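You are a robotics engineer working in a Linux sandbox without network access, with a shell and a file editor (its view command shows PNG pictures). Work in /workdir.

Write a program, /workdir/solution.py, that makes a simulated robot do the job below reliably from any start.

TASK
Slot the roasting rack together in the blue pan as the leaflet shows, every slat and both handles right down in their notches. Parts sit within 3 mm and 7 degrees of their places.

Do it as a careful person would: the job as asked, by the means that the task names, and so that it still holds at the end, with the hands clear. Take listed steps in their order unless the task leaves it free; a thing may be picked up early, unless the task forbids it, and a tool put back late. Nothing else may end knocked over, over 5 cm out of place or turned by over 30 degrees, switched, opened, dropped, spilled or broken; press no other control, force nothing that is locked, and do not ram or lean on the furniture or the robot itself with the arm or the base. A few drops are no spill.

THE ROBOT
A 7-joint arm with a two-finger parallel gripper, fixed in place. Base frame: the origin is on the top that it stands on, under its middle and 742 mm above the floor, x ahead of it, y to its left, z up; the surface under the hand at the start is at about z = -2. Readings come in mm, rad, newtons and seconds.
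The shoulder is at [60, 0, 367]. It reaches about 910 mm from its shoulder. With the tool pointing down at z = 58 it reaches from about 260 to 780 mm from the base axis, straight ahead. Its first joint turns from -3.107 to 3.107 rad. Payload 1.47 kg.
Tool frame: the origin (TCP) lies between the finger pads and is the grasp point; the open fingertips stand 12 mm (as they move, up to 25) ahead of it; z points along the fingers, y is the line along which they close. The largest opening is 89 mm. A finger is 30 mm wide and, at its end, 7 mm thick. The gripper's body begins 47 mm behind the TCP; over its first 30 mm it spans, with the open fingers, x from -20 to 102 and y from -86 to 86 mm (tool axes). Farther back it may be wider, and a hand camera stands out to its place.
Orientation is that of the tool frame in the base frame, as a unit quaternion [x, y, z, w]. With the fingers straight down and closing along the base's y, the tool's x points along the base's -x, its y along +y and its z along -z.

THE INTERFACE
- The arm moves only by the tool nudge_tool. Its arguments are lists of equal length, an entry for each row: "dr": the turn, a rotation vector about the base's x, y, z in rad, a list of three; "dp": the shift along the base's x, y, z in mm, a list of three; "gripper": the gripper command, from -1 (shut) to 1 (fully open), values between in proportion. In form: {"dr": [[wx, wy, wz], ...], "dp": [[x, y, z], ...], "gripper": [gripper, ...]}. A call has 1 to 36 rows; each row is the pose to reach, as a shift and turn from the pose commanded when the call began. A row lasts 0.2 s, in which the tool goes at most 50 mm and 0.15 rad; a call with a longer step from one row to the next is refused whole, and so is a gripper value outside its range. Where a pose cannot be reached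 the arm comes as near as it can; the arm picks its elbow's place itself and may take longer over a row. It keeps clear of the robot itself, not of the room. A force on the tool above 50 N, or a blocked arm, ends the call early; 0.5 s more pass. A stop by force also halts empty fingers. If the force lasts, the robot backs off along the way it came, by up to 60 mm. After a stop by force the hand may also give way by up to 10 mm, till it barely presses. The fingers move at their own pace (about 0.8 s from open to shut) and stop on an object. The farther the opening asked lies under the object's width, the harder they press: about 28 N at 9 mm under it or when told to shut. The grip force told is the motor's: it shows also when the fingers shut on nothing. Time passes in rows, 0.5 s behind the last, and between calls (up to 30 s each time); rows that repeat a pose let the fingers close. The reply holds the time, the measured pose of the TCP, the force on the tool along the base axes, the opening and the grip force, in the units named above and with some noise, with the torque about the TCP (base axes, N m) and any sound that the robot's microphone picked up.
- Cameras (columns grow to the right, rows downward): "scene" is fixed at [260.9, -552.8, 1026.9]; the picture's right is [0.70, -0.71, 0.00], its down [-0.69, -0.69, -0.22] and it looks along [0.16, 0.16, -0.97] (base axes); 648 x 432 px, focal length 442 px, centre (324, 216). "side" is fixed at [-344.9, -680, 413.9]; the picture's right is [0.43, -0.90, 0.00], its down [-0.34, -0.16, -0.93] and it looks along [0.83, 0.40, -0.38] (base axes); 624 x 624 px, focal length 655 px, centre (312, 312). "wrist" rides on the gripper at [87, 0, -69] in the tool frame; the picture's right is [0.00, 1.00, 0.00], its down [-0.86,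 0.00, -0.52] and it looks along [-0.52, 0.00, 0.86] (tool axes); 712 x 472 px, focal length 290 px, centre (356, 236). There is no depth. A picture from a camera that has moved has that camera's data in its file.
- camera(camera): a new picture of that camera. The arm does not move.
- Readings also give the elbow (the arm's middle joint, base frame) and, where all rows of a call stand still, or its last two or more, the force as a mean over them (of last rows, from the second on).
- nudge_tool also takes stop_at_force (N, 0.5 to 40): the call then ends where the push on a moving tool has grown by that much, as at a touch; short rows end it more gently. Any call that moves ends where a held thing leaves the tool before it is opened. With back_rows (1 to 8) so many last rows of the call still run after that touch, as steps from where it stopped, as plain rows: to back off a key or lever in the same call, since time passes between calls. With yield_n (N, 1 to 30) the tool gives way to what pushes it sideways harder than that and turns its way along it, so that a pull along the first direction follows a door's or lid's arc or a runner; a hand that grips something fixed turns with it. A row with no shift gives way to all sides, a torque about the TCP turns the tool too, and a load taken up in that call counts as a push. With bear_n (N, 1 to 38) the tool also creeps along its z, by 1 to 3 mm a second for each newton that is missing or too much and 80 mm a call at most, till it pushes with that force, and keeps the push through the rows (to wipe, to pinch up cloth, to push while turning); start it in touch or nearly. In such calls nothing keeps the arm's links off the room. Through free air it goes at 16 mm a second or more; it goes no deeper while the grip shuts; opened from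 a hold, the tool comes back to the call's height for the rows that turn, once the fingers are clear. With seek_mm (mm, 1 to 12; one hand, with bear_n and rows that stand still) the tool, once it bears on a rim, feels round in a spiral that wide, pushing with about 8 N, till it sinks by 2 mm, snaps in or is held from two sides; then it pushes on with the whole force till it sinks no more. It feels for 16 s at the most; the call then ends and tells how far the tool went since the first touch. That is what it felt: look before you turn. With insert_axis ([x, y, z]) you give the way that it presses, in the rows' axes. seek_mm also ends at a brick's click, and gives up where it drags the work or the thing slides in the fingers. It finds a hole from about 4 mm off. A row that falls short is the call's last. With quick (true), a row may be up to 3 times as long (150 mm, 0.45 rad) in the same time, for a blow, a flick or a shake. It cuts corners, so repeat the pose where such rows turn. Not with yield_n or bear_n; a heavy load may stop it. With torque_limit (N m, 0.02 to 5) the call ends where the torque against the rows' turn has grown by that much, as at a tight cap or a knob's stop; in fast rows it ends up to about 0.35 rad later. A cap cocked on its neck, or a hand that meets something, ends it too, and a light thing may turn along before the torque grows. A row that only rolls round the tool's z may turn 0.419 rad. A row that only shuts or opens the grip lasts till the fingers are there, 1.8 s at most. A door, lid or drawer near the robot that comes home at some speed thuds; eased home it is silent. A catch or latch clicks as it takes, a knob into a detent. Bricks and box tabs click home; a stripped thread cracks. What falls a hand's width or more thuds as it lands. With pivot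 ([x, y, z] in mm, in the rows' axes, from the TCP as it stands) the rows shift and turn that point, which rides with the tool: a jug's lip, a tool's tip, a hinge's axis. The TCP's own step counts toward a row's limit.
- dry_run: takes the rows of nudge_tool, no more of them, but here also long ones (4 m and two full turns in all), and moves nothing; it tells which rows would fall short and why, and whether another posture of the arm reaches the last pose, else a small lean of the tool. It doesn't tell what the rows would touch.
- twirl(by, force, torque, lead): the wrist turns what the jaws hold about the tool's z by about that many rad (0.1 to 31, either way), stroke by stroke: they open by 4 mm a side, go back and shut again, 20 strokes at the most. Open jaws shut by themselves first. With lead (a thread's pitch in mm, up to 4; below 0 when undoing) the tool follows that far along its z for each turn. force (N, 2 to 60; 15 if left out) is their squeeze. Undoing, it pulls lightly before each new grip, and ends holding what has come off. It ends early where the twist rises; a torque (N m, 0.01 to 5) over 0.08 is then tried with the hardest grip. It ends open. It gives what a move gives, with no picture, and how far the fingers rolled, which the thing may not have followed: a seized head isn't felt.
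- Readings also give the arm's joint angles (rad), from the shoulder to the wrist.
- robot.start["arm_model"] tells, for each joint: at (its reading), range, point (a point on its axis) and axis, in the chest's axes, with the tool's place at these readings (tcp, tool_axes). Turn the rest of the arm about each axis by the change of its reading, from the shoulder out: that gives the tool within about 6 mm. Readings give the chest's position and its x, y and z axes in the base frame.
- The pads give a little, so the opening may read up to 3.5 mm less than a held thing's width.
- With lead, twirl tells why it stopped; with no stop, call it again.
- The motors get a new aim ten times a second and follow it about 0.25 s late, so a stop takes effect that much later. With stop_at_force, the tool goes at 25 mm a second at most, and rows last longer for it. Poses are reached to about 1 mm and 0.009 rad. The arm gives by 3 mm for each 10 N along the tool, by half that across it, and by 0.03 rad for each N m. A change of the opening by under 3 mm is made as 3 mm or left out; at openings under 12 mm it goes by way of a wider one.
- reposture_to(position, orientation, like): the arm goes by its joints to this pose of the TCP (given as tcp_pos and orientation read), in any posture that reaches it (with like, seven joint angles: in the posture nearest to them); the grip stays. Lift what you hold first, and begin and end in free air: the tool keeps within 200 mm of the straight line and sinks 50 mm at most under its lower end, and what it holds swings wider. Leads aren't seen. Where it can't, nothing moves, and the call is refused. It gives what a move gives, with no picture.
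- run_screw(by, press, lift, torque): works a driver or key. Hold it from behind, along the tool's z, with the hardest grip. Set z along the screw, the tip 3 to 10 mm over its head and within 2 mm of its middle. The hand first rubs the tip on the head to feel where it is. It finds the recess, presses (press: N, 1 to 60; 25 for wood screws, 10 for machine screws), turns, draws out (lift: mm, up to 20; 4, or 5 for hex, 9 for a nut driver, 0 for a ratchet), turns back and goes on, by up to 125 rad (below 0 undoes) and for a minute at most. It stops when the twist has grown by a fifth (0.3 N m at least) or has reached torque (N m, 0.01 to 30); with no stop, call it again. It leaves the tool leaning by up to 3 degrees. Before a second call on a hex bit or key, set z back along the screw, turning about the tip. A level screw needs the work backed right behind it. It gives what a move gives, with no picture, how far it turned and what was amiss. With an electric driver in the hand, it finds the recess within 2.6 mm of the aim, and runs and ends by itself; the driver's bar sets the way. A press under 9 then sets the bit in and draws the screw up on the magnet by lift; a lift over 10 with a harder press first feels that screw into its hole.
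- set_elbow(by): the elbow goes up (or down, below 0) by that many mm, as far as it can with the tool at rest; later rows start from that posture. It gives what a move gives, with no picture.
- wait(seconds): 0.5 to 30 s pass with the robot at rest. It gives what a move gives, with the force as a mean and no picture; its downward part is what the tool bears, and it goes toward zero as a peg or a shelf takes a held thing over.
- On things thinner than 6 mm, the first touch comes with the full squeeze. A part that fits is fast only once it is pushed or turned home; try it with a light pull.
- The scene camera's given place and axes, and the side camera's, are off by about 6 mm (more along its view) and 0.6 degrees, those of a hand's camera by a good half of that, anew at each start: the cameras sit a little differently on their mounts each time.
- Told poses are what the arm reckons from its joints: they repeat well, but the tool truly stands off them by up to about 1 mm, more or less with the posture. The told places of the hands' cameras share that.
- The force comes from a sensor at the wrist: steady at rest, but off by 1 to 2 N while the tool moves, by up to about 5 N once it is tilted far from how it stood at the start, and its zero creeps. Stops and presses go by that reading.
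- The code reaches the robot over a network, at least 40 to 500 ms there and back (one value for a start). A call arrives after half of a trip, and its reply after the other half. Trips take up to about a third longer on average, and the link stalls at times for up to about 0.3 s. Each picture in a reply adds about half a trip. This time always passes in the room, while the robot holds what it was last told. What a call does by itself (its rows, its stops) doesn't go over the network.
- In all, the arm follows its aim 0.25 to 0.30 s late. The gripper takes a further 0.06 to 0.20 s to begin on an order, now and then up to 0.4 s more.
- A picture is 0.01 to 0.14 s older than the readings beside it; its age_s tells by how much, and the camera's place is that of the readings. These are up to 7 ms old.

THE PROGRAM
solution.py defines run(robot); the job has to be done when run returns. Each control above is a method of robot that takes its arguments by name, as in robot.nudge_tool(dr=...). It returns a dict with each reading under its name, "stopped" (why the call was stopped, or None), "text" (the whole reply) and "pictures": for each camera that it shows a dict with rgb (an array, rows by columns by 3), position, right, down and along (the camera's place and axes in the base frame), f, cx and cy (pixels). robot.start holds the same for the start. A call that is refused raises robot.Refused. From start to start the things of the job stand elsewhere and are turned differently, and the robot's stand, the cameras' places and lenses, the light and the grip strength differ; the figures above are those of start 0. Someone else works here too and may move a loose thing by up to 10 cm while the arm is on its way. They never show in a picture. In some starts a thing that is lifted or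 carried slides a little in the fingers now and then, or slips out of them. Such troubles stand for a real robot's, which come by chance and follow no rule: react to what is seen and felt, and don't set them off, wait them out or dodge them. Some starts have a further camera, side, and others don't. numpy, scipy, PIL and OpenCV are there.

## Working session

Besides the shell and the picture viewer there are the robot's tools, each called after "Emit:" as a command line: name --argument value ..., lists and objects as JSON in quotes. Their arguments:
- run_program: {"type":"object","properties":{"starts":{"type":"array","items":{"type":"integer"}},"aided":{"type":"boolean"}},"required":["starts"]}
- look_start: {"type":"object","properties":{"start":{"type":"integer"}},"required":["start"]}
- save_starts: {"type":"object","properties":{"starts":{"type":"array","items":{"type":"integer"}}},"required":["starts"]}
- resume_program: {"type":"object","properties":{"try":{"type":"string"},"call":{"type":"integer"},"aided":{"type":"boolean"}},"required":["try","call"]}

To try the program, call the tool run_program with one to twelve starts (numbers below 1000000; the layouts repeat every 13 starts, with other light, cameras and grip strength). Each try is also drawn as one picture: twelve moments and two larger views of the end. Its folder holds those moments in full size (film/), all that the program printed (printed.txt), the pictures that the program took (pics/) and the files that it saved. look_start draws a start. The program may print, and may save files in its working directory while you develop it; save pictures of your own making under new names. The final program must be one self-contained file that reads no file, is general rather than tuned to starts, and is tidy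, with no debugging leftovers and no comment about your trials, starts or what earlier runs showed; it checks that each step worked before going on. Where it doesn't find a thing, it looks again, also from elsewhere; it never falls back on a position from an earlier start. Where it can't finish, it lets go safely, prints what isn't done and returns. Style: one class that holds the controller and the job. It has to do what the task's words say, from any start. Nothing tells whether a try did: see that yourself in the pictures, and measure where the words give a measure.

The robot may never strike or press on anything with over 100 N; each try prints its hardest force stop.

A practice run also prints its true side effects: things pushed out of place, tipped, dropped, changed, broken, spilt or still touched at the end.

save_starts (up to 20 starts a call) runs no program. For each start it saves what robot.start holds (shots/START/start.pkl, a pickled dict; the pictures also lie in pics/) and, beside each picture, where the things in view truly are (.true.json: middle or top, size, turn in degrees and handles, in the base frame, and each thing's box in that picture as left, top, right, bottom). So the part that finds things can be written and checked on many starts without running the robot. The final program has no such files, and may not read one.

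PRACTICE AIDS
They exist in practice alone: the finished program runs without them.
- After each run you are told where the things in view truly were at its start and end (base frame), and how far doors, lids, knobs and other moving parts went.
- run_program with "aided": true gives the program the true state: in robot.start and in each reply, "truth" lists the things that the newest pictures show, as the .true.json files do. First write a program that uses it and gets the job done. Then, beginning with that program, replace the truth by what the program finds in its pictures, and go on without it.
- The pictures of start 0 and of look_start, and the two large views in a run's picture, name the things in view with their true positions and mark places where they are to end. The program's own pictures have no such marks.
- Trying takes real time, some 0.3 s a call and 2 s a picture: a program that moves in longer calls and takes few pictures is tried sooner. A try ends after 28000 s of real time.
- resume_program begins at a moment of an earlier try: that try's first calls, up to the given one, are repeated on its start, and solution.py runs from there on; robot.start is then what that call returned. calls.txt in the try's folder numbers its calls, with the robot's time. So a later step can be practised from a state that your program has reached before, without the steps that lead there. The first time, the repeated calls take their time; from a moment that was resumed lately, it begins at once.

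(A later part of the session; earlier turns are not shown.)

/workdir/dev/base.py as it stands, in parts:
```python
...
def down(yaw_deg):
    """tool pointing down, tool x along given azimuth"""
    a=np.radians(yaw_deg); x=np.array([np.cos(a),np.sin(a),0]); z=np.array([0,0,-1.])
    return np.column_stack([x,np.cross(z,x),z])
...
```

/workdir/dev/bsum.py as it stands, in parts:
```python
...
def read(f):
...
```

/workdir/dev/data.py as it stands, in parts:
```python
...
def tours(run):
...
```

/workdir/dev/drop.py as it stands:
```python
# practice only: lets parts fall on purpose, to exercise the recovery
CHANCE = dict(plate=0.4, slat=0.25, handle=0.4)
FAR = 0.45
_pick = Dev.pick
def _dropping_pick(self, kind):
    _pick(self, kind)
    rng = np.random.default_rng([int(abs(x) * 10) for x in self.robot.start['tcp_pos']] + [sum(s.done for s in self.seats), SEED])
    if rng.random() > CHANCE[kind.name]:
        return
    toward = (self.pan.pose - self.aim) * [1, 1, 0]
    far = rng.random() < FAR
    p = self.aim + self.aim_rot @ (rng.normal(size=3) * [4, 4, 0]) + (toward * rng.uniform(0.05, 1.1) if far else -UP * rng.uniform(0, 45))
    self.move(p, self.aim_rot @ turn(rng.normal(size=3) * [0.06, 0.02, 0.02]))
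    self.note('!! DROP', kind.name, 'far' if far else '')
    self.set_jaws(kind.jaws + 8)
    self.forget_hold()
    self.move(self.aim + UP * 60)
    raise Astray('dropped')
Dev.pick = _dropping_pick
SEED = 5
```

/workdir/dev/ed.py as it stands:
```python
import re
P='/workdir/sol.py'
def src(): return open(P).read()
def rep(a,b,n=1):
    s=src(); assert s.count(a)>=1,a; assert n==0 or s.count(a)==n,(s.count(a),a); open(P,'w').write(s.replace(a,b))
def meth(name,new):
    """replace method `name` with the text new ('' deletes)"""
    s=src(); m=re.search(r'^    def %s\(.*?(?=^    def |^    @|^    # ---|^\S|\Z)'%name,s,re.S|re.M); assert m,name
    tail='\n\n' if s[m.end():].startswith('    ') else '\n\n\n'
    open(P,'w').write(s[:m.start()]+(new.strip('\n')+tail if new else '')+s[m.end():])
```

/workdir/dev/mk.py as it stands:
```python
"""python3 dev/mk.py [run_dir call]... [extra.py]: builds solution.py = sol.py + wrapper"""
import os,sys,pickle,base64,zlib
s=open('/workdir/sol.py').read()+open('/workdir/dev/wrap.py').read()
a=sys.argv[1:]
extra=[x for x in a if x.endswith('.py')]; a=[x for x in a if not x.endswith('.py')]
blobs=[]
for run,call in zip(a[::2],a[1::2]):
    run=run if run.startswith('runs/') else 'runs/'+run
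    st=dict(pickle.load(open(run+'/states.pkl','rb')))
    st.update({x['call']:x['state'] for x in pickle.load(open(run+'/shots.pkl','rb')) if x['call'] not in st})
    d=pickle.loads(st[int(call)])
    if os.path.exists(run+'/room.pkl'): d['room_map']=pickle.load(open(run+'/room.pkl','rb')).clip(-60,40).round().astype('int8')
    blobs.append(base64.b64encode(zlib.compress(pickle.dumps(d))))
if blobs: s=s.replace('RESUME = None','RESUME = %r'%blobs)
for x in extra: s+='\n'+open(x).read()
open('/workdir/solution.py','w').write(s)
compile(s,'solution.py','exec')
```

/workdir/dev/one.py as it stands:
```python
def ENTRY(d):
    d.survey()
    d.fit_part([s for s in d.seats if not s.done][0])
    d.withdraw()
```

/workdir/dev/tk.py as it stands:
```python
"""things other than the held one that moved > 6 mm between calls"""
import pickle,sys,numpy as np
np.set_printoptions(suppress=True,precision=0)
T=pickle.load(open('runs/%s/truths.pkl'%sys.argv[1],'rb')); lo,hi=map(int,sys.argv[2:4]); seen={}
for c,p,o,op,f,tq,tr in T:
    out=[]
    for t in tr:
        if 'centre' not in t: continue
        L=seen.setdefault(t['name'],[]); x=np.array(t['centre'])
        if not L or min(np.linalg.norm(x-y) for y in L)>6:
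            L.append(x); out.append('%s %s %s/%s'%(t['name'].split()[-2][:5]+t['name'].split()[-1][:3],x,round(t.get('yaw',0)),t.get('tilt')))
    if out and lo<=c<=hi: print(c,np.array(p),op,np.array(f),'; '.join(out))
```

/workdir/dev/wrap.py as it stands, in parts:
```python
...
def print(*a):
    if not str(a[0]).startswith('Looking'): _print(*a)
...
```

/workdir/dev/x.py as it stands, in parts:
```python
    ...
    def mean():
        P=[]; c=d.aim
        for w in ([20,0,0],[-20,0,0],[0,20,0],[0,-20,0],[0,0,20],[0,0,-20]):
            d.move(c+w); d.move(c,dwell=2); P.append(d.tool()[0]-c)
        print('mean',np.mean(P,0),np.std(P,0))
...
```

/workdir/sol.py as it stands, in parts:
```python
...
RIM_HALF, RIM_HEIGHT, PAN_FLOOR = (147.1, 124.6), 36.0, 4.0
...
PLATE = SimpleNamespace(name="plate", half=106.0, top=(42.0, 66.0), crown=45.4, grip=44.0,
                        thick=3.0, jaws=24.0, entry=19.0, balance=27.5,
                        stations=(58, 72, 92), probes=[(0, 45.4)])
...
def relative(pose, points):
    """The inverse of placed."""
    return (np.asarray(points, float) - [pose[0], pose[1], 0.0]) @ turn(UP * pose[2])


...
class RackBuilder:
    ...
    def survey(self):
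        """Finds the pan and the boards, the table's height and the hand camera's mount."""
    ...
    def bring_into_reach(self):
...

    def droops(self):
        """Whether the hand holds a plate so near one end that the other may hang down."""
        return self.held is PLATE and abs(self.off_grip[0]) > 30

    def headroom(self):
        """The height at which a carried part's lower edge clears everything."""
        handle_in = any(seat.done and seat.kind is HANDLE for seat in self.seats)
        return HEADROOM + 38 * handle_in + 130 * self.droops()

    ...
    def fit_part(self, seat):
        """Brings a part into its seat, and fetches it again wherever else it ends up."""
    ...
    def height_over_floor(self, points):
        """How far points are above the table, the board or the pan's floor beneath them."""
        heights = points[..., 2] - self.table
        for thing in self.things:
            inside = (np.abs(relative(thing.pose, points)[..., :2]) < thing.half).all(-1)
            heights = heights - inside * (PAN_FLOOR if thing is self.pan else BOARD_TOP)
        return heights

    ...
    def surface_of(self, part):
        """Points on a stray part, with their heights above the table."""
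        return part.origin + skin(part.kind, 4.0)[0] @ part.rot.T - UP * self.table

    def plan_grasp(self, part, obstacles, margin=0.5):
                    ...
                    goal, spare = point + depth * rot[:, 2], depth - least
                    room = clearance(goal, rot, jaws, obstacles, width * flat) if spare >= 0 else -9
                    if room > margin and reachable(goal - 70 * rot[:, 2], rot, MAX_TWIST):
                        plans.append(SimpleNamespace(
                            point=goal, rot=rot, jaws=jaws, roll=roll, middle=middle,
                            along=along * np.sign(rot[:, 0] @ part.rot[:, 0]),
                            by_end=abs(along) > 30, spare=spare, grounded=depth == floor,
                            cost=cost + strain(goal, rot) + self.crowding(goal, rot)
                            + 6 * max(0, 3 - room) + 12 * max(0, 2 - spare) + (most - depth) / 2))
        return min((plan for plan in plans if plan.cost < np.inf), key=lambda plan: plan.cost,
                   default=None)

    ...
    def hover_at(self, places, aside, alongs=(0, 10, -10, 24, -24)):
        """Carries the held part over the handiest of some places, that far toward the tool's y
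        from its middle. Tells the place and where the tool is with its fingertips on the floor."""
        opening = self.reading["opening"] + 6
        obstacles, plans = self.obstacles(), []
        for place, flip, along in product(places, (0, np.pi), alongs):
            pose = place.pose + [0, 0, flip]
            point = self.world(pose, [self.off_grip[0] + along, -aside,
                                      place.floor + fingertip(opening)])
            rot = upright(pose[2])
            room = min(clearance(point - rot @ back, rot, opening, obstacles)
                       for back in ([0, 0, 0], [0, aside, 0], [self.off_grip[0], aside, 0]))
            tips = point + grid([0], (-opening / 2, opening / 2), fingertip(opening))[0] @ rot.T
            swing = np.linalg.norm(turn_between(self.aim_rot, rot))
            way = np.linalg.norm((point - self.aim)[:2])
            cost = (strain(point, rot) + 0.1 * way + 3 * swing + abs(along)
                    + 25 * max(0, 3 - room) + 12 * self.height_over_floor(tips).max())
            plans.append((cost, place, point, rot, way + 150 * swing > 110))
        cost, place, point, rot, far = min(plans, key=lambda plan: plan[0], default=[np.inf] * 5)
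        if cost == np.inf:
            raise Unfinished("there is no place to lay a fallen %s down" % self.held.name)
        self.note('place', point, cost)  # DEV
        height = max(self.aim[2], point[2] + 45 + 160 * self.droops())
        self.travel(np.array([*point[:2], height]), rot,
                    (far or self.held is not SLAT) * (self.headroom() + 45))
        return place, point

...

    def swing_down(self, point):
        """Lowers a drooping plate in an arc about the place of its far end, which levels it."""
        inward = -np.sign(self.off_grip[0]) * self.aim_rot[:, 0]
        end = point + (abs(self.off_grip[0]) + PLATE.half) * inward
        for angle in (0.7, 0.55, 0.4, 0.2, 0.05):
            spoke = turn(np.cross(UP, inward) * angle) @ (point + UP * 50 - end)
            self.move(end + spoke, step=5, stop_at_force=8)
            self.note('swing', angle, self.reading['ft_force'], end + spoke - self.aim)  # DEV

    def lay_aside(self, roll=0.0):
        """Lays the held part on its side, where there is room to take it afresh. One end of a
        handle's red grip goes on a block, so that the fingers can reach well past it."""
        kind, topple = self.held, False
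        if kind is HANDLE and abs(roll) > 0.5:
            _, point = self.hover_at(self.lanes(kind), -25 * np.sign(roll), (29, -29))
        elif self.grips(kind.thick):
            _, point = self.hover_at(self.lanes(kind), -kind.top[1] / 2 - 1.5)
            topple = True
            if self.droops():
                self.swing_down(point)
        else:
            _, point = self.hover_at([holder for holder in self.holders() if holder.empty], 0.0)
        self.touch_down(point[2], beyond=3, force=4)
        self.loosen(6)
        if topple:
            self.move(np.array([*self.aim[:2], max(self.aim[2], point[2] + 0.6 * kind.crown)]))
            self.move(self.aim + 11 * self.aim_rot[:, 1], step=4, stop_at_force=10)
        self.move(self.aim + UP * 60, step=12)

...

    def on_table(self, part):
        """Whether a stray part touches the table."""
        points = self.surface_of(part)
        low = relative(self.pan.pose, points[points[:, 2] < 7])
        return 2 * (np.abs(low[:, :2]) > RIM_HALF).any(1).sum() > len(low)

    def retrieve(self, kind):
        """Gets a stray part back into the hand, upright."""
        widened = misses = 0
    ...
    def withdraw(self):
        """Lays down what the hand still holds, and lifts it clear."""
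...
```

```bash
cd /workdir && sed -n 1259,1492p sol.py; cat dev/bench.py dev/bsum.py
```

```text
    def standing_parts(self):
        """The kind, pose and foot height of each part that stands on a board or in the pan."""
        parts = [(slot.kind, shifted(thing.pose, [0, slot.y, 0]), BOARD_TOP)
                 for thing in self.things for slot in thing.slots if slot.kind]
        return parts + [(seat.kind, shifted(self.pan.pose, [*seat.at[:2], seat.yaw]), seat.at[2])
                        for seat in self.seats if seat.done]

    def cover(self, view, solids, grow=0):
        """The pixels that convex solids cover in a view."""
        mask = np.zeros(view.warm.shape, np.uint8)
        for solid in solids:
            pixels = self.project(view, solid)
            pixels = pixels[np.abs(pixels).max(1) < 5000]
            if len(pixels):
                cv2.fillConvexPoly(mask, cv2.convexHull(np.round(pixels).astype(np.int32)), 1)
        kernel = np.ones((2 * abs(grow) + 1,) * 2, np.uint8)
        return (cv2.dilate if grow > 0 else cv2.erode)(mask, kernel) > 0

    def known_parts(self, view):
        """The pixels where standing parts don't look like the ground that they mirror."""
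        solids = []
        for kind, pose, foot in self.standing_parts():
            depth = kind.top[1] if kind is PLATE else 2
            for side in (-1, 1):
                spots = [(0, kind.top[0]), (side * (kind.half + 12), kind.top[1])]
                solids.append(self.world(pose, [(x, y, foot + max(0, z - drop)) for x, z in spots
                                                for y in (-3, 3) for drop in (0, depth)]))
            if kind is HANDLE:
                solids.append(self.world(pose, [(x, y * width, foot + z) for x in (-54, 54)
                                                for width, z in ((3, 22), (11, 52), (11, 66))
                                                for y in (-1, 1)]))
        return self.cover(view, solids, 1)

    def over_table(self, view):
        """The pixels that show open table, or things of the job on it."""
        place, axes = self.camera_pose(view)
        pixels = np.dstack(np.indices(view.warm.shape)[::-1]) - view.centre
        rays = pixels @ axes[:, :2].T / view.focal + axes[:, 2]
        rays /= np.maximum(-rays[..., 2:], 0.1)
        return np.all([self.room(place + rays * (place[2] - self.table - height)) > 4
                       for height in (0, 30)], axis=0)

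    def mark_strange(self, view, kind):
        """Adds the cue "strange": 1 on steel or red that no standing part explains, -1 on bare
        wood and bare pan, and 0 where there is no telling."""
        rim = outline(RIM_HALF, 20, corner=12)[0]
        pan = [self.world(self.pan.pose, np.vstack([rim, rim + UP * RIM_HEIGHT]))]
        in_pan = self.cover(view, pan, -4)
        on_wood = self.over_table(view) & ~self.cover(view, pan, 3)
        known = self.known_parts(view)
        size = int(1.5 * view.focal * kind.top[1] / (view.place[2] - self.table - 40))
        disc = cv2.getStructuringElement(cv2.MORPH_ELLIPSE, (size, size))

        def ground(cue, region):
            shown = region & ~known & np.isfinite(cue)
            filled = np.where(shown, cue, np.median(np.append(cue[shown], 0))).astype(np.float32)
            return cv2.morphologyEx(cv2.blur(filled, (7, 7)), cv2.MORPH_CLOSE, disc)

        strange = np.zeros_like(view.warm)
        for region, tint, dark_worth in ((on_wood, view.warm, 0.5), (in_pan, -view.warm, 0.0)):
            full = ground(tint, region)
            contrast = (0.45 * full - tint) / 0.14
            if kind is PLATE:
                darkness = (ground(view.light, region) - view.light - 0.6) / 0.25
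                contrast = np.maximum(contrast, np.minimum(darkness, dark_worth))
            trust = region * (full / 0.08 - 1.75).clip(0, 1)
            strange += trust * np.nan_to_num(contrast).clip(-1, 1)
        strange = np.fmax(strange, np.clip(-3 - view.yellow / 0.15, -1, 1))
        strange[known & (strange > 0)] = 0
        view.strange = strange

    @staticmethod
    def mark_edges(view):
        """Adds the cue "edges": strength times cosine and sine of twice the gradient's angle."""
        shades = cv2.GaussianBlur(np.log(view.rgb + 20), (0, 0), 0.9)
        down, right = np.nan_to_num(np.gradient(shades, axis=(0, 1)))
        doubled = ((right + 1j * down) ** 2).sum(2)
        strength = np.sqrt(np.abs(doubled)) + 1e-6
        doubled /= strength * (cv2.GaussianBlur(strength, (0, 0), 2.5) + 0.04)
        view.edges = np.dstack([doubled.real, doubled.imag])

    def area_shown(self, view, patches, origins, rots):
        """For each of many poses, how much of the table a part hides where it should. Steel
        that mirrors the table looks like wood, and counts neither way."""
        points, normals, dull = patches
        eye = self.camera_pose(view)[0]
        spots = origins[:, None] + points @ rots.swapaxes(1, 2)
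        eyes = np.einsum("ni,nij->nj", eye - origins, rots)
        facing = eyes @ normals.T - (points * normals).sum(1)
        depth = np.maximum(eye[2] - spots[..., 2], 100)
        shown = np.maximum(0, facing) / depth
        skyward = 2 * shown * (rots[:, 2] @ normals.T) / (normals ** 2).sum(1)
        shown *= np.clip((skyward - 0.7) / 0.6, dull, 1) * ((eye[2] - self.table) / depth) ** 2
        return (shown * np.nan_to_num(self.sample(view, "soft_strange", spots))).sum(1)

    def edges_shown(self, view, rim, origins, rots):
        """For each of many poses, how much of a part's outline the view shows as edges."""
        points, normals = rim
        rays = np.einsum("ni,nij->nj", self.camera_pose(view)[0] - origins, rots)[:, None] - points
        rays /= np.linalg.norm(rays, axis=2, keepdims=True)
        facing = (rays * normals).sum(2)
        crease = np.clip(np.minimum(1.2 * facing, 8 * np.abs(rays[..., 1])), 0, 1) ** 2
        total = 0
        for side, weight in ((1.5, np.where(facing > 0, crease, 1)), (-1.5, facing > 0)):
            faces = origins + side * np.sign(rays[:, :1, 1]) * rots[:, :, 1]
            spots = faces[:, None] + points @ rots.swapaxes(1, 2)
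            run = np.gradient(self.project(view, spots) @ [1, 1j], axis=1)
            cue = np.nan_to_num(self.sample(view, "soft_edges", spots)) @ [1, -1j]
            total -= (weight * (cue * (run / (np.abs(run) + 0.1)) ** 2).real).mean(1)
        return total

    def lowest(self, kind, origins, rots):
        """For each of many poses, how far a part is above the floor."""
        spots = origins[:, None] + contour(kind, 20.0)[0] @ rots.swapaxes(1, 2)
        return self.height_over_floor(spots).min(1)

    def evidence(self, views, kind, origins, rots, scale):
        """How well all views agree with a part at each of many poses, judged at that scale."""
        step = 2.0 if scale < 0.5 else 4.0 if scale < 2.0 else 12.0
        patches, rim = skin(kind, max(step, 4.0)), contour(kind, step)
        totals = np.array([self.area_shown(view, patches, origins, rots) for view in views])
        if scale < 3.0:
            totals += [130 * kind.top[0] * self.edges_shown(view, rim, origins, rots)
                       for view in views]
        lowest = self.lowest(kind, origins, rots)
        agreed = 300 * np.sinh(np.arcsinh(totals / 300).mean(0))
        return agreed - 5 * kind.top[0] * np.abs(lowest - np.clip(lowest, -scale, 70))

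    @staticmethod
    def soften(views, scale):
        for view in views:
            lenient = np.maximum(view.strange, -np.clip(1 - 0.25 * scale ** 2, 0.15, 1))
            view.soft_strange = cv2.GaussianBlur(lenient, (0, 0), 0.6 * scale)
            view.soft_edges = cv2.GaussianBlur(view.edges, (0, 0), 0.6 * scale)

    def improve(self, views, kind, origins, rots, scales):
        """Lets each pose climb toward more evidence, by random steps of falling size."""
        count, tries, dice = len(origins), 24, self.dice
        for scale in scales:
            self.soften(views, scale)
            for _ in range(4):
                steps = dice.normal(size=(tries, count, 6)) * (dice.random((tries, count, 6)) < 0.5)
                steps[0] = 0
                steps = steps.reshape(-1, 6) * scale * [2.5, 1, 1, 2 / kind.top[1], 0.012, 0.012]
                old = np.tile(rots, (tries, 1, 1))
                new = old @ turn(steps[:, 3:])
                pivots = np.outer(dice.choice([0, 0.5, 1], len(old)), UP * kind.crown)
                moved = (np.tile(origins, (tries, 1)) + np.einsum("nij,nj->ni", old - new, pivots)
                         + np.einsum("nij,nj->ni", old, steps[:, :3]))
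                scores = self.evidence(views, kind, moved, new, scale)
                best = scores.reshape(tries, count).argmax(0) * count + np.arange(count)
                origins, rots, scores = moved[best], new[best], scores[best]
        order = np.argsort(-scores)
        return origins[order], rots[order], scores[order]

    def notches_shown(self, views, part, height):
        """How strongly the views show a slat's two notches at that height."""
        xs, zs = np.arange(-8, 8.1, 0.5), height + np.arange(-1.5, 2.0)
        total = 0.0
        for view, end in product(views, (-PLATE_AT, PLATE_AT)):
            points = part.origin + grid(end + xs, zs, 0.0)[..., [0, 2, 1]] @ part.rot.T
            shades = np.log(self.sample(view, "rgb", points) + 20).mean(1)
            middle = shades[10:-10]
            odd = ((middle - shades[:-20]) * (middle - shades[20:])).sum(1)
            total += np.sqrt(np.nan_to_num(odd).clip(0, 1).max())
        return total

    def guesses(self, kind, views, near, rolls, scatters, scales, count):
        """Scatters poses round near, lets the best of each roll climb, and keeps that many."""
        self.soften(views, scales[0])
        origins, rots = [], []
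        for roll in rolls:
            offsets = np.vstack([self.dice.normal(size=(1400, 5)) * wide for wide in scatters])
            turns = turn(np.outer(near[2] + offsets[:, 3], UP))
            turns = turns @ turn(np.outer(offsets[:, 4], [0, 1, 0])) @ turn([roll, 0, 0])
            places = placed(near, offsets[:, :3]) - turns[:, :, 2] * kind.crown / 2
            places[:, 2] += np.abs(offsets[:, 2]) - self.lowest(kind, places, turns)
            best = np.argsort(-self.evidence(views, kind, places, turns, scales[0]))[:3]
            origins.append(places[best])
            rots.append(turns[best])
        origins, rots, _ = self.improve(views, kind, np.vstack(origins), np.vstack(rots), scales)
        return origins[:count], rots[:count]

    def locate(self, kind, views, near):
        """The pose in space of a part that lies about near that pose, or None."""
        for view in views:
            self.mark_strange(view, kind)
            self.mark_edges(view)
        rolls, coarse = np.arange(12) * np.pi / 6, (7.5, 5.5, 4, 3, 2.5)
        origins, rots = map(np.vstack, zip(
            self.guesses(kind, views, near, rolls, TUMBLED, coarse, 14),
            self.guesses(kind, views, near, [1.5, -1.5] * 3, SKIDDED, coarse, 5),
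            self.guesses(kind, views, near, rolls, SUNK, (2.9, 2.5), 5)))
        origins, rots, _ = self.improve(views, kind, origins, rots, (2.5, 2, 1.5))
        origins = np.vstack([origins[:3], origins[:3] + rots[:3, :, 2] * kind.top[0]])
        rots = np.vstack([rots[:3], rots[:3] * [1, -1, -1]])
        origins, rots, scores = self.improve(views, kind, origins, rots, np.geomspace(1.4, 0.15, 7))
        self.note("located", scores.round(), np.degrees(np.arccos(rots[:, 2, 2])).round())  # DEV
        part = SimpleNamespace(kind=kind, origin=origins[0], rot=rots[0])
        outlined = np.mean([self.edges_shown(view, contour(kind, 2.0), origins, rots)[0]
                            for view in views])
        part.score = scores[0], outlined  # DEV
        self.note("outlined", outlined)  # DEV
        if kind is SLAT:
            low, high = (self.notches_shown(views, part, height) for height in (3, BAR_HEIGHT - 3))
            part.notch = low, high  # DEV
            self.note("notches", low, high)  # DEV
            if high > low + 0.5 * part.rot[2, 2]:
                part.origin = part.origin + part.rot[:, 2] * BAR_HEIGHT
                part.rot = part.rot * [1, -1, -1]
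        return part if scores[0] > 2400 and outlined > 0.6 else None

    def search(self, kind):
        """Looks for a stray part from all sides: where it was last, then on the pan and boards."""
        self.jaws = MAX_OPENING
        for near in self.loose[::-1] + [thing.pose for thing in self.things]:
            point = within([*near[:2], self.table + 165], EASY_REACH[0], farthest(165))
            views = []
            first = 1 if lean_and_twist(self.aim, self.aim_rot)[1] > 0 else -1
            for twist in first * np.linspace(2.2, -2.2, 4):
                self.travel(point, upright(bearing(point) - twist), height=0.0)
                views.append(self.look())
            for thing in self.things:
                before = thing.pose
                if np.linalg.norm((before - near)[:2]) < 260 and not self.refit(thing, views):
                    self.inspect(thing)
                thing.slid = thing.slid + thing.pose - before
            part = self.locate(kind, views, near)
            if part:
                middle = part.origin + part.rot[:, 2] * kind.crown / 2
                self.loose[-1] = pose_along(middle, part.rot[:, 0])
                return part
        raise Unfinished("a fallen %s is not to be found" % kind.name)

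"""python3 dev/bench.py run[:maxcall]... : the finder on recorded tours"""
from data import *
from multiprocessing import Pool
cv2.setNumThreads(1)
def one(T):
    b,V,k=prepare(T); k=KINDS.get(os.environ.get('KIND'),k); t=time.process_time()
    part=b.locate(k,V,b.last_seen)
    return '%s %d %s %s | %s %s %.0fs'%(T[0]['run'][4:],T[-1]['call'],k.name,compare(part,T[-1]['truth']),part and '%.0f %.2f'%part.score,np.round(getattr(part,'notch',0),1),time.process_time()-t)
if __name__=='__main__':
    jobs=[]
    for a in sys.argv[1:]:
        run,_,m=a.partition(':')
        jobs+=[T for T in tours(run) if T[-1]['call']<=int(m or 9999)]
    for r in Pool(2).imap(one,jobs): print(r,flush=True)
"""summary of bench outputs: python3 dev/bsum.py a.txt [b.txt]"""
import sys,re,numpy as np
def read(f):
    R={}
    for l in open(f):
        w=l.split()
        if not w or not w[0].startswith('start'): continue
        m=re.search(r'err \[(.*?)\] yaw (\S+) tilt (\d+) true (\d+)',l)
        if not m: v='none'
        else:
            e=np.array(m[1].split(),float); v='ok' if abs(e[0])<6 and np.abs(e[1:]).max()<3.5 and abs(int(m[3])-int(m[4]))<9 else 'BAD'
        R[w[0],w[1]]=v,l.strip()
    return R
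Rs=[read(f) for f in sys.argv[1:]]
for R in Rs: print({k:sum(v[0]==k for v in R.values()) for k in ('ok','none','BAD')})
for k in Rs[-1]:
    vs=[R.get(k,('?',''))[0] for R in Rs]
    if len(set(vs))>1 or vs[-1]=='BAD': print(vs,Rs[-1][k][1])
print('none:',' '.join('%s@%s'%(k[0][5:],k[1]) for k,v in Rs[-1].items() if v[0]=='none'))
```

```bash
cd /workdir && rm -f v/*; cp runs/056_start141/room.pkl runs/057_start141/ 2>/dev/null || (cd dev && python3 -c "
from data import *
list(tours('056_start141'))" && cp ../runs/056_start141/room.pkl ../runs/057_start141/); cd /workdir; cat dev/loc.py; python3 dev/data.py 057_start141 36
```

```text
"""helpers to draw a located part"""
from off import *
def draw(b,v,s,part,crop=True):
    im=(255*(s['pic']['rgb']/255.)**0.8).astype(np.uint8)
    im=cv2.resize(im,None,fx=2,fy=2,interpolation=cv2.INTER_CUBIC)
    if part:
        xs=np.arange(-part.kind.half,part.kind.half+.1,0.5); lo,up=profile(part.kind,xs)
        for y in (-1.5,1.5):
            P=np.vstack([np.c_[xs,0*xs+y,lo],np.c_[xs,0*xs+y,up][::-1]])@part.rot.T+part.origin
            px=(b.project(v,P)+.5)*2-.5
            cv2.polylines(im,[(px*16).astype(np.int32)],True,(0,255,0),1,cv2.LINE_AA,4)
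    return im
def compare(part,truth):
    if part is None: return 'NONE'
    c=part.origin+part.rot[:,2]*{'plate':33,'slat':11,'handle':32.5}[part.kind.name]
    t=min([t for t in truth if t['name'].endswith(part.kind.name)],key=lambda t:np.linalg.norm(t['centre']-c))
    yaw=np.arctan2(part.rot[1,0],part.rot[0,0])
    return 'err %s yaw %.1f tilt %.0f true %d'%(((c-t['centre'])@turn(UP*yaw)).round(1),(np.degrees(yaw)-t['yaw']+90)%180-90,np.degrees(np.arccos(part.rot[2,2])),t['tilt'])
    find pan [ 355.854 -381.344    0.116] 0.93
    rim [ 358.891 -381.826    0.095   -5.022] [np.int64(133), np.int64(120)] 289 0.25
    located [2389. 2382. 2356. 2307. 2239. 1679.] [125.  50.  42. 138.  49. 135.]
    outlined 0.0
NONE
```

View /workdir/v/a.png

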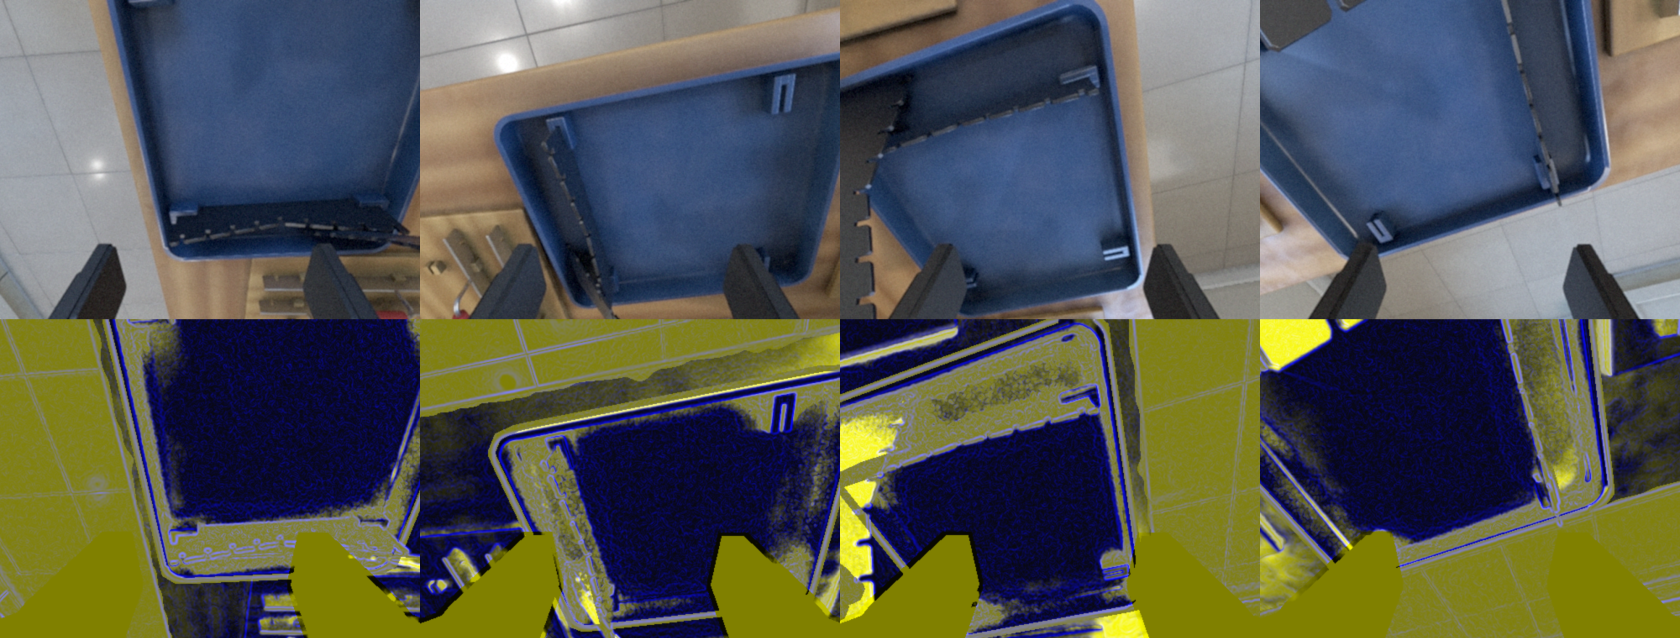

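```bash
cd /workdir && cat > dev/p.py <<'E'
from ed import *
import re
s=open('/workdir/sol.py').read()
i=s.index('    def swing_down'); j=s.index('    def lay_aside')
rep(s[i:j],'')
rep('''            if self.droops():
                self.swing_down(point)
''','')
rep('''    def droops(self):
        """Whether the hand holds a plate so near one end that the other may hang down."""
        return self.held is PLATE and abs(self.off_grip[0]) > 30
''','''    def droop(self):
        """How far a plate that is held by one end may hang down."""
        return 2 * abs(self.off_grip[0]) * (self.held is PLATE and abs(self.off_grip[0]) > 30)
''')
rep('130 * self.droops()','self.droop()')
rep('160 * self.droops()','self.droop()')
meth('on_table','''    def on_table(self, part):
        """Whether a stray part touches the table, or is a plate that spans a gap above it."""
        points = self.surface_of(part)
        low = relative(self.pan.pose, points[points[:, 2] < 7])
        beneath = np.array([*points.mean(0)[:2], self.table])
        return (2 * (np.abs(low[:, :2]) > RIM_HALF).any(1).sum() > len(low)
                or part.kind is PLATE and self.height_over_floor(beneath) == 0)
''')
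E
cd dev && python3 p.py && cd .. && python3 dev/mk.py 056_start135 102 056_start141 97 dev/one.py && diff dev/sol_v11.py sol.py | grep -c '^>'
```

```text
43
```

Emit:
resume_program --try "056_start141" --call 97 --aided true

```text
start 141: the program ran to its end; ended at 714 s after 204 calls; force stops 0; side effects: none; picture: runs/059_start141/film.png
truly, at the start (base frame, mm): blue roasting pan middle [450.0, -365.0, 13.0], turned 5.0 degrees; notched plate middle [751.0, -271.0, 40.0], turned 92.0 degrees; notched plate middle [801.0, -270.0, 40.0], turned 92.0 degrees; red lifting handle middle [651.0, -274.0, 39.0], turned 92.0 degrees; steel slat middle [31.0, -337.0, 18.0], turned 91.0 degrees; steel slat middle [62.0, -336.0, 18.0], turned 91.0 degrees; steel slat middle [93.0, -335.0, 18.0], turned 91.0 degrees; steel slat middle [124.0, -334.0, 18.0], turned 91.0 degrees; steel slat middle [155.0, -334.0, 18.0], turned 91.0 degrees; steel slat middle [186.0, -333.0, 18.0], turned 91.0 degrees; steel slat middle [217.0, -332.0, 18.0], turned 91.0 degrees; red lifting handle middle [701.0, -273.0, 39.0], turned 92.0 degrees; rack leaflet middle [461.0, -24.0, 127.0], turned 10.0 degrees
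truly, at the end (base frame, mm): blue roasting pan middle [300.0, -387.0, 13.0], turned 6.0 degrees; notched plate middle [395.0, -377.0, 32.0], turned 96.0 degrees; notched plate middle [206.0, -398.0, 32.0], turned 96.0 degrees; red lifting handle middle [614.0, -255.0, 39.0], turned 91.0 degrees; steel slat middle [-90.0, -347.0, 18.0], turned 92.0 degrees; steel slat middle [-59.0, -347.0, 18.0], turned 92.0 degrees; steel slat middle [-28.0, -346.0, 18.0], turned 92.0 degrees; steel slat middle [2.0, -344.0, 18.0], turned 92.0 degrees; steel slat middle [34.0, -343.0, 18.0], turned 92.0 degrees; steel slat middle [65.0, -342.0, 18.0], turned 92.0 degrees; steel slat middle [96.0, -341.0, 18.0], turned 92.0 degrees; red lifting handle middle [666.0, -254.0, 39.0], turned 91.0 degrees; slat board middle [2.0, -344.0, 5.0], turned 2.0 degrees
calls 204 clock 713.9 cpu 117 | room; slipped plate; missed; room
```

```bash
cd /workdir && dev/lg 059_start141 | grep -E "!!|seize|shut|down|flipped|regrip|TRUE (part|seat)|STOP|slide" | cut -c1-150; python3 dev/tk.py 059_start141 10 140 | grep notchpla | cut -c1-150 | head -40
```

```text
12 TRUE part err [0.66 -0.63 0.45] yaw 0.35 tilt 56.4 58 z 31.2
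12 !! room
14 slide slat board [29.7 -340.5 36.2] [-0.94 -344.5 36.2] [[0 0 0] -0.12] 3
27 slide pan [216.2 -395 39.2] [186.2 -400.1 39.2] [[0 0 0] 0.28] 4
40 slide plate board [610.3 -259.2 75.2] [640 -254.1 75.2] [[0 0 0] 1.10] 14
62 TRUE part err [0.65 -1.02 0.44] yaw -0.14 tilt 98.6 98 z 9.24
62 seize [528.4 -312.9 25.1] [1.03 -14.3 0] 50.6 0 -84.3 1.63 36.8
66 down [0.11 -0.37 0.27] [0 -0.40 0.60]
69 shut 45.2 [0.10 -1 0.10]
72 STOP stopped in row 9: the held thing left the tool; the commanded pose is now the measured one
72 !! slipped plate
84 TRUE part err [0.31 -0.49 0.78] yaw 0.16 tilt 98.9 99 z 9.58
84 seize [532.7 -312.6 25.1] [0.91 -14.4 0] 53.2 0 -84.6 1.48 31.2
88 down [0.10 -0.36 0.44] [-0.10 -0.30 -0.40]
90 STOP stopped in row 2: the held thing left the tool; the commanded pose is now the measured one
93 shut 0 [-1.80 -0.40 2.30]
95 !! missed
107 TRUE part err [1.25 0.08 0.57] yaw 0.15 tilt 99.4 101 z 7.37
107 !! room
109 slide plate board [636 -257.1 75.2] [665.8 -253.1 75.2] [[0 0 0] 1.12] 14
122 slide pan [185.3 -399.4 39.2] [156 -404.2 39.2] [[0 0 0] 0.20] 4
148 TRUE part err [0.95 -0.31 0.51] yaw 0.46 tilt 89.8 90 z 1.31
148 seize [531 -318.6 17] [-0.18 0 0] 53.4 0 -89.8 2.17 15.5
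154 down [0.09 -0.69 -0.48] [-0.60 0.20 0.50]
157 shut 45.6 [-0.10 0 -0.60]
172 regrip 44.8 [0 -0.40 -0.20]
185 flipped 2.80 [1.70 3 6.10]
203 TRUE seat [-0.20 -0.78 -0.20] 1 pan [0.41 0.11]
33 [ 185. -400.   39.] 2.8 [ 6.  1. -0.] roastpan [ 328. -384.   13.] 6/0; notchpla [ 423. -375.   32.] 96/0; notchpla [ 507. -315.    4.] 95/101
46 [ 640. -257.   75.] 13.6 [-9. -1.  6.] notchpla [ 522. -314.    4.] 101/98; liftihan [ 586. -257.   39.] 91/0; liftihan [ 638. -256.   39.] 91/4; p
70 [ 529. -313.   38.] 45.2 [ 0. -0. -3.] notchpla [ 524. -314.   17.] 101/98
90 [ 533. -314.   29.] 39.2 [-1. -0.  1.] notchpla [ 533. -314.    5.] 103/99
92 [ 534. -314.   31.] 26.0 [-1. -0.  2.] notchpla [ 540. -312.    6.] 102/101
115 [ 668. -255.   75.] 13.6 [-5. -1.  4.] notchpla [ 521. -318.   -4.] 91/90; liftihan [ 666. -254.   39.] 91/4; plateboa [ 689. -254.    7.] 1/0
130 [ 157. -404.   39.] 2.8 [ 7.  1. -0.] roastpan [ 300. -387.   13.] 6/0; notchpla [ 395. -377.   32.] 96/0
```

```bash
cd /workdir && sed -n 120,200p dev/wrap.py; cat > dev/p.py <<'E'
from ed import *
rep('''                            + 6 * max(0, 3 - room) + 12 * max(0, 2 - spare) + (most - depth) / 2))
''','''                            + (40 if kind is PLATE else 12) * max(0, 2 - spare)
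                            + 6 * max(0, 3 - room) + (most - depth) / 2))
''')
E
cd dev && python3 p.py; cd ..
```

```text
    def restore(self, blob):
        self.__dict__.update(pickle.loads(blob))
        kinds = {k.name: k for k in (PLATE, SLAT, HANDLE)}
        for o in self.seats + self.slat_board.slots + self.plate_board.slots + [self]:
            for key, val in (vars(o).items() if o else ()):
                if getattr(val, 'name', None) in kinds:
                    setattr(o, key, kinds[val.name])

    def survey(self):
        if RESUME is None:
            return super().survey()
        self.restore(min((zlib.decompress(base64.b64decode(b)) for b in RESUME), key=lambda b: np.linalg.norm(pickle.loads(b)['aim'] - self.aim)))
        self.room_map = self.room_map.astype(float) if self.room_map is not None else np.full((9, 9), 50.0)
        self.slat_board.block_height, self.plate_board.block_height = 8.0, 12.0
        if self.__dict__.pop('stray', False):
            self.loose = [self.last_seen]

    def bring_into_reach(self):
        if not self.loose:
            super().bring_into_reach()


def run(robot):
    d = Dev(robot)
    try:
        if ENTRY:
            ENTRY(d)
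        else:
            d.run()
    except Exception:
        d.note(traceback.format_exc())
        print(traceback.format_exc()[-900:])
    print('calls', d.calls, 'clock', d.reading.get('clock'), 'cpu %.0f' % (time.process_time() - d.t0),
          '|', '; '.join(l[12:] for l in d.log if '!!' in l and 'wiggle' not in l and 'pinch' not in l).replace('!! ', '')[:500])
    pickle.dump(d.shots, open('shots.pkl', 'wb'))
    pickle.dump(d.states, open('states.pkl', 'wb'))
    pickle.dump(d.room_map, open('room.pkl', 'wb'))
    pickle.dump(d.truths, open('truths.pkl', 'wb'))
```

```bash
cd /workdir && cat > dev/plates.py <<'E'
CHANCE = dict(plate=1.0, slat=0, handle=0)
SEED = 6
def ENTRY(d):
    d.survey()
    d.bring_into_reach()
    try:
        for seat in d.seats[:2]:
            d.fit_part(seat)
        print('PLATES OK')
    except Unfinished as e:
        print('FAILED', e)
    d.withdraw()
E
python3 dev/mk.py dev/drop.py dev/plates.py
```

```text
(no output)
```

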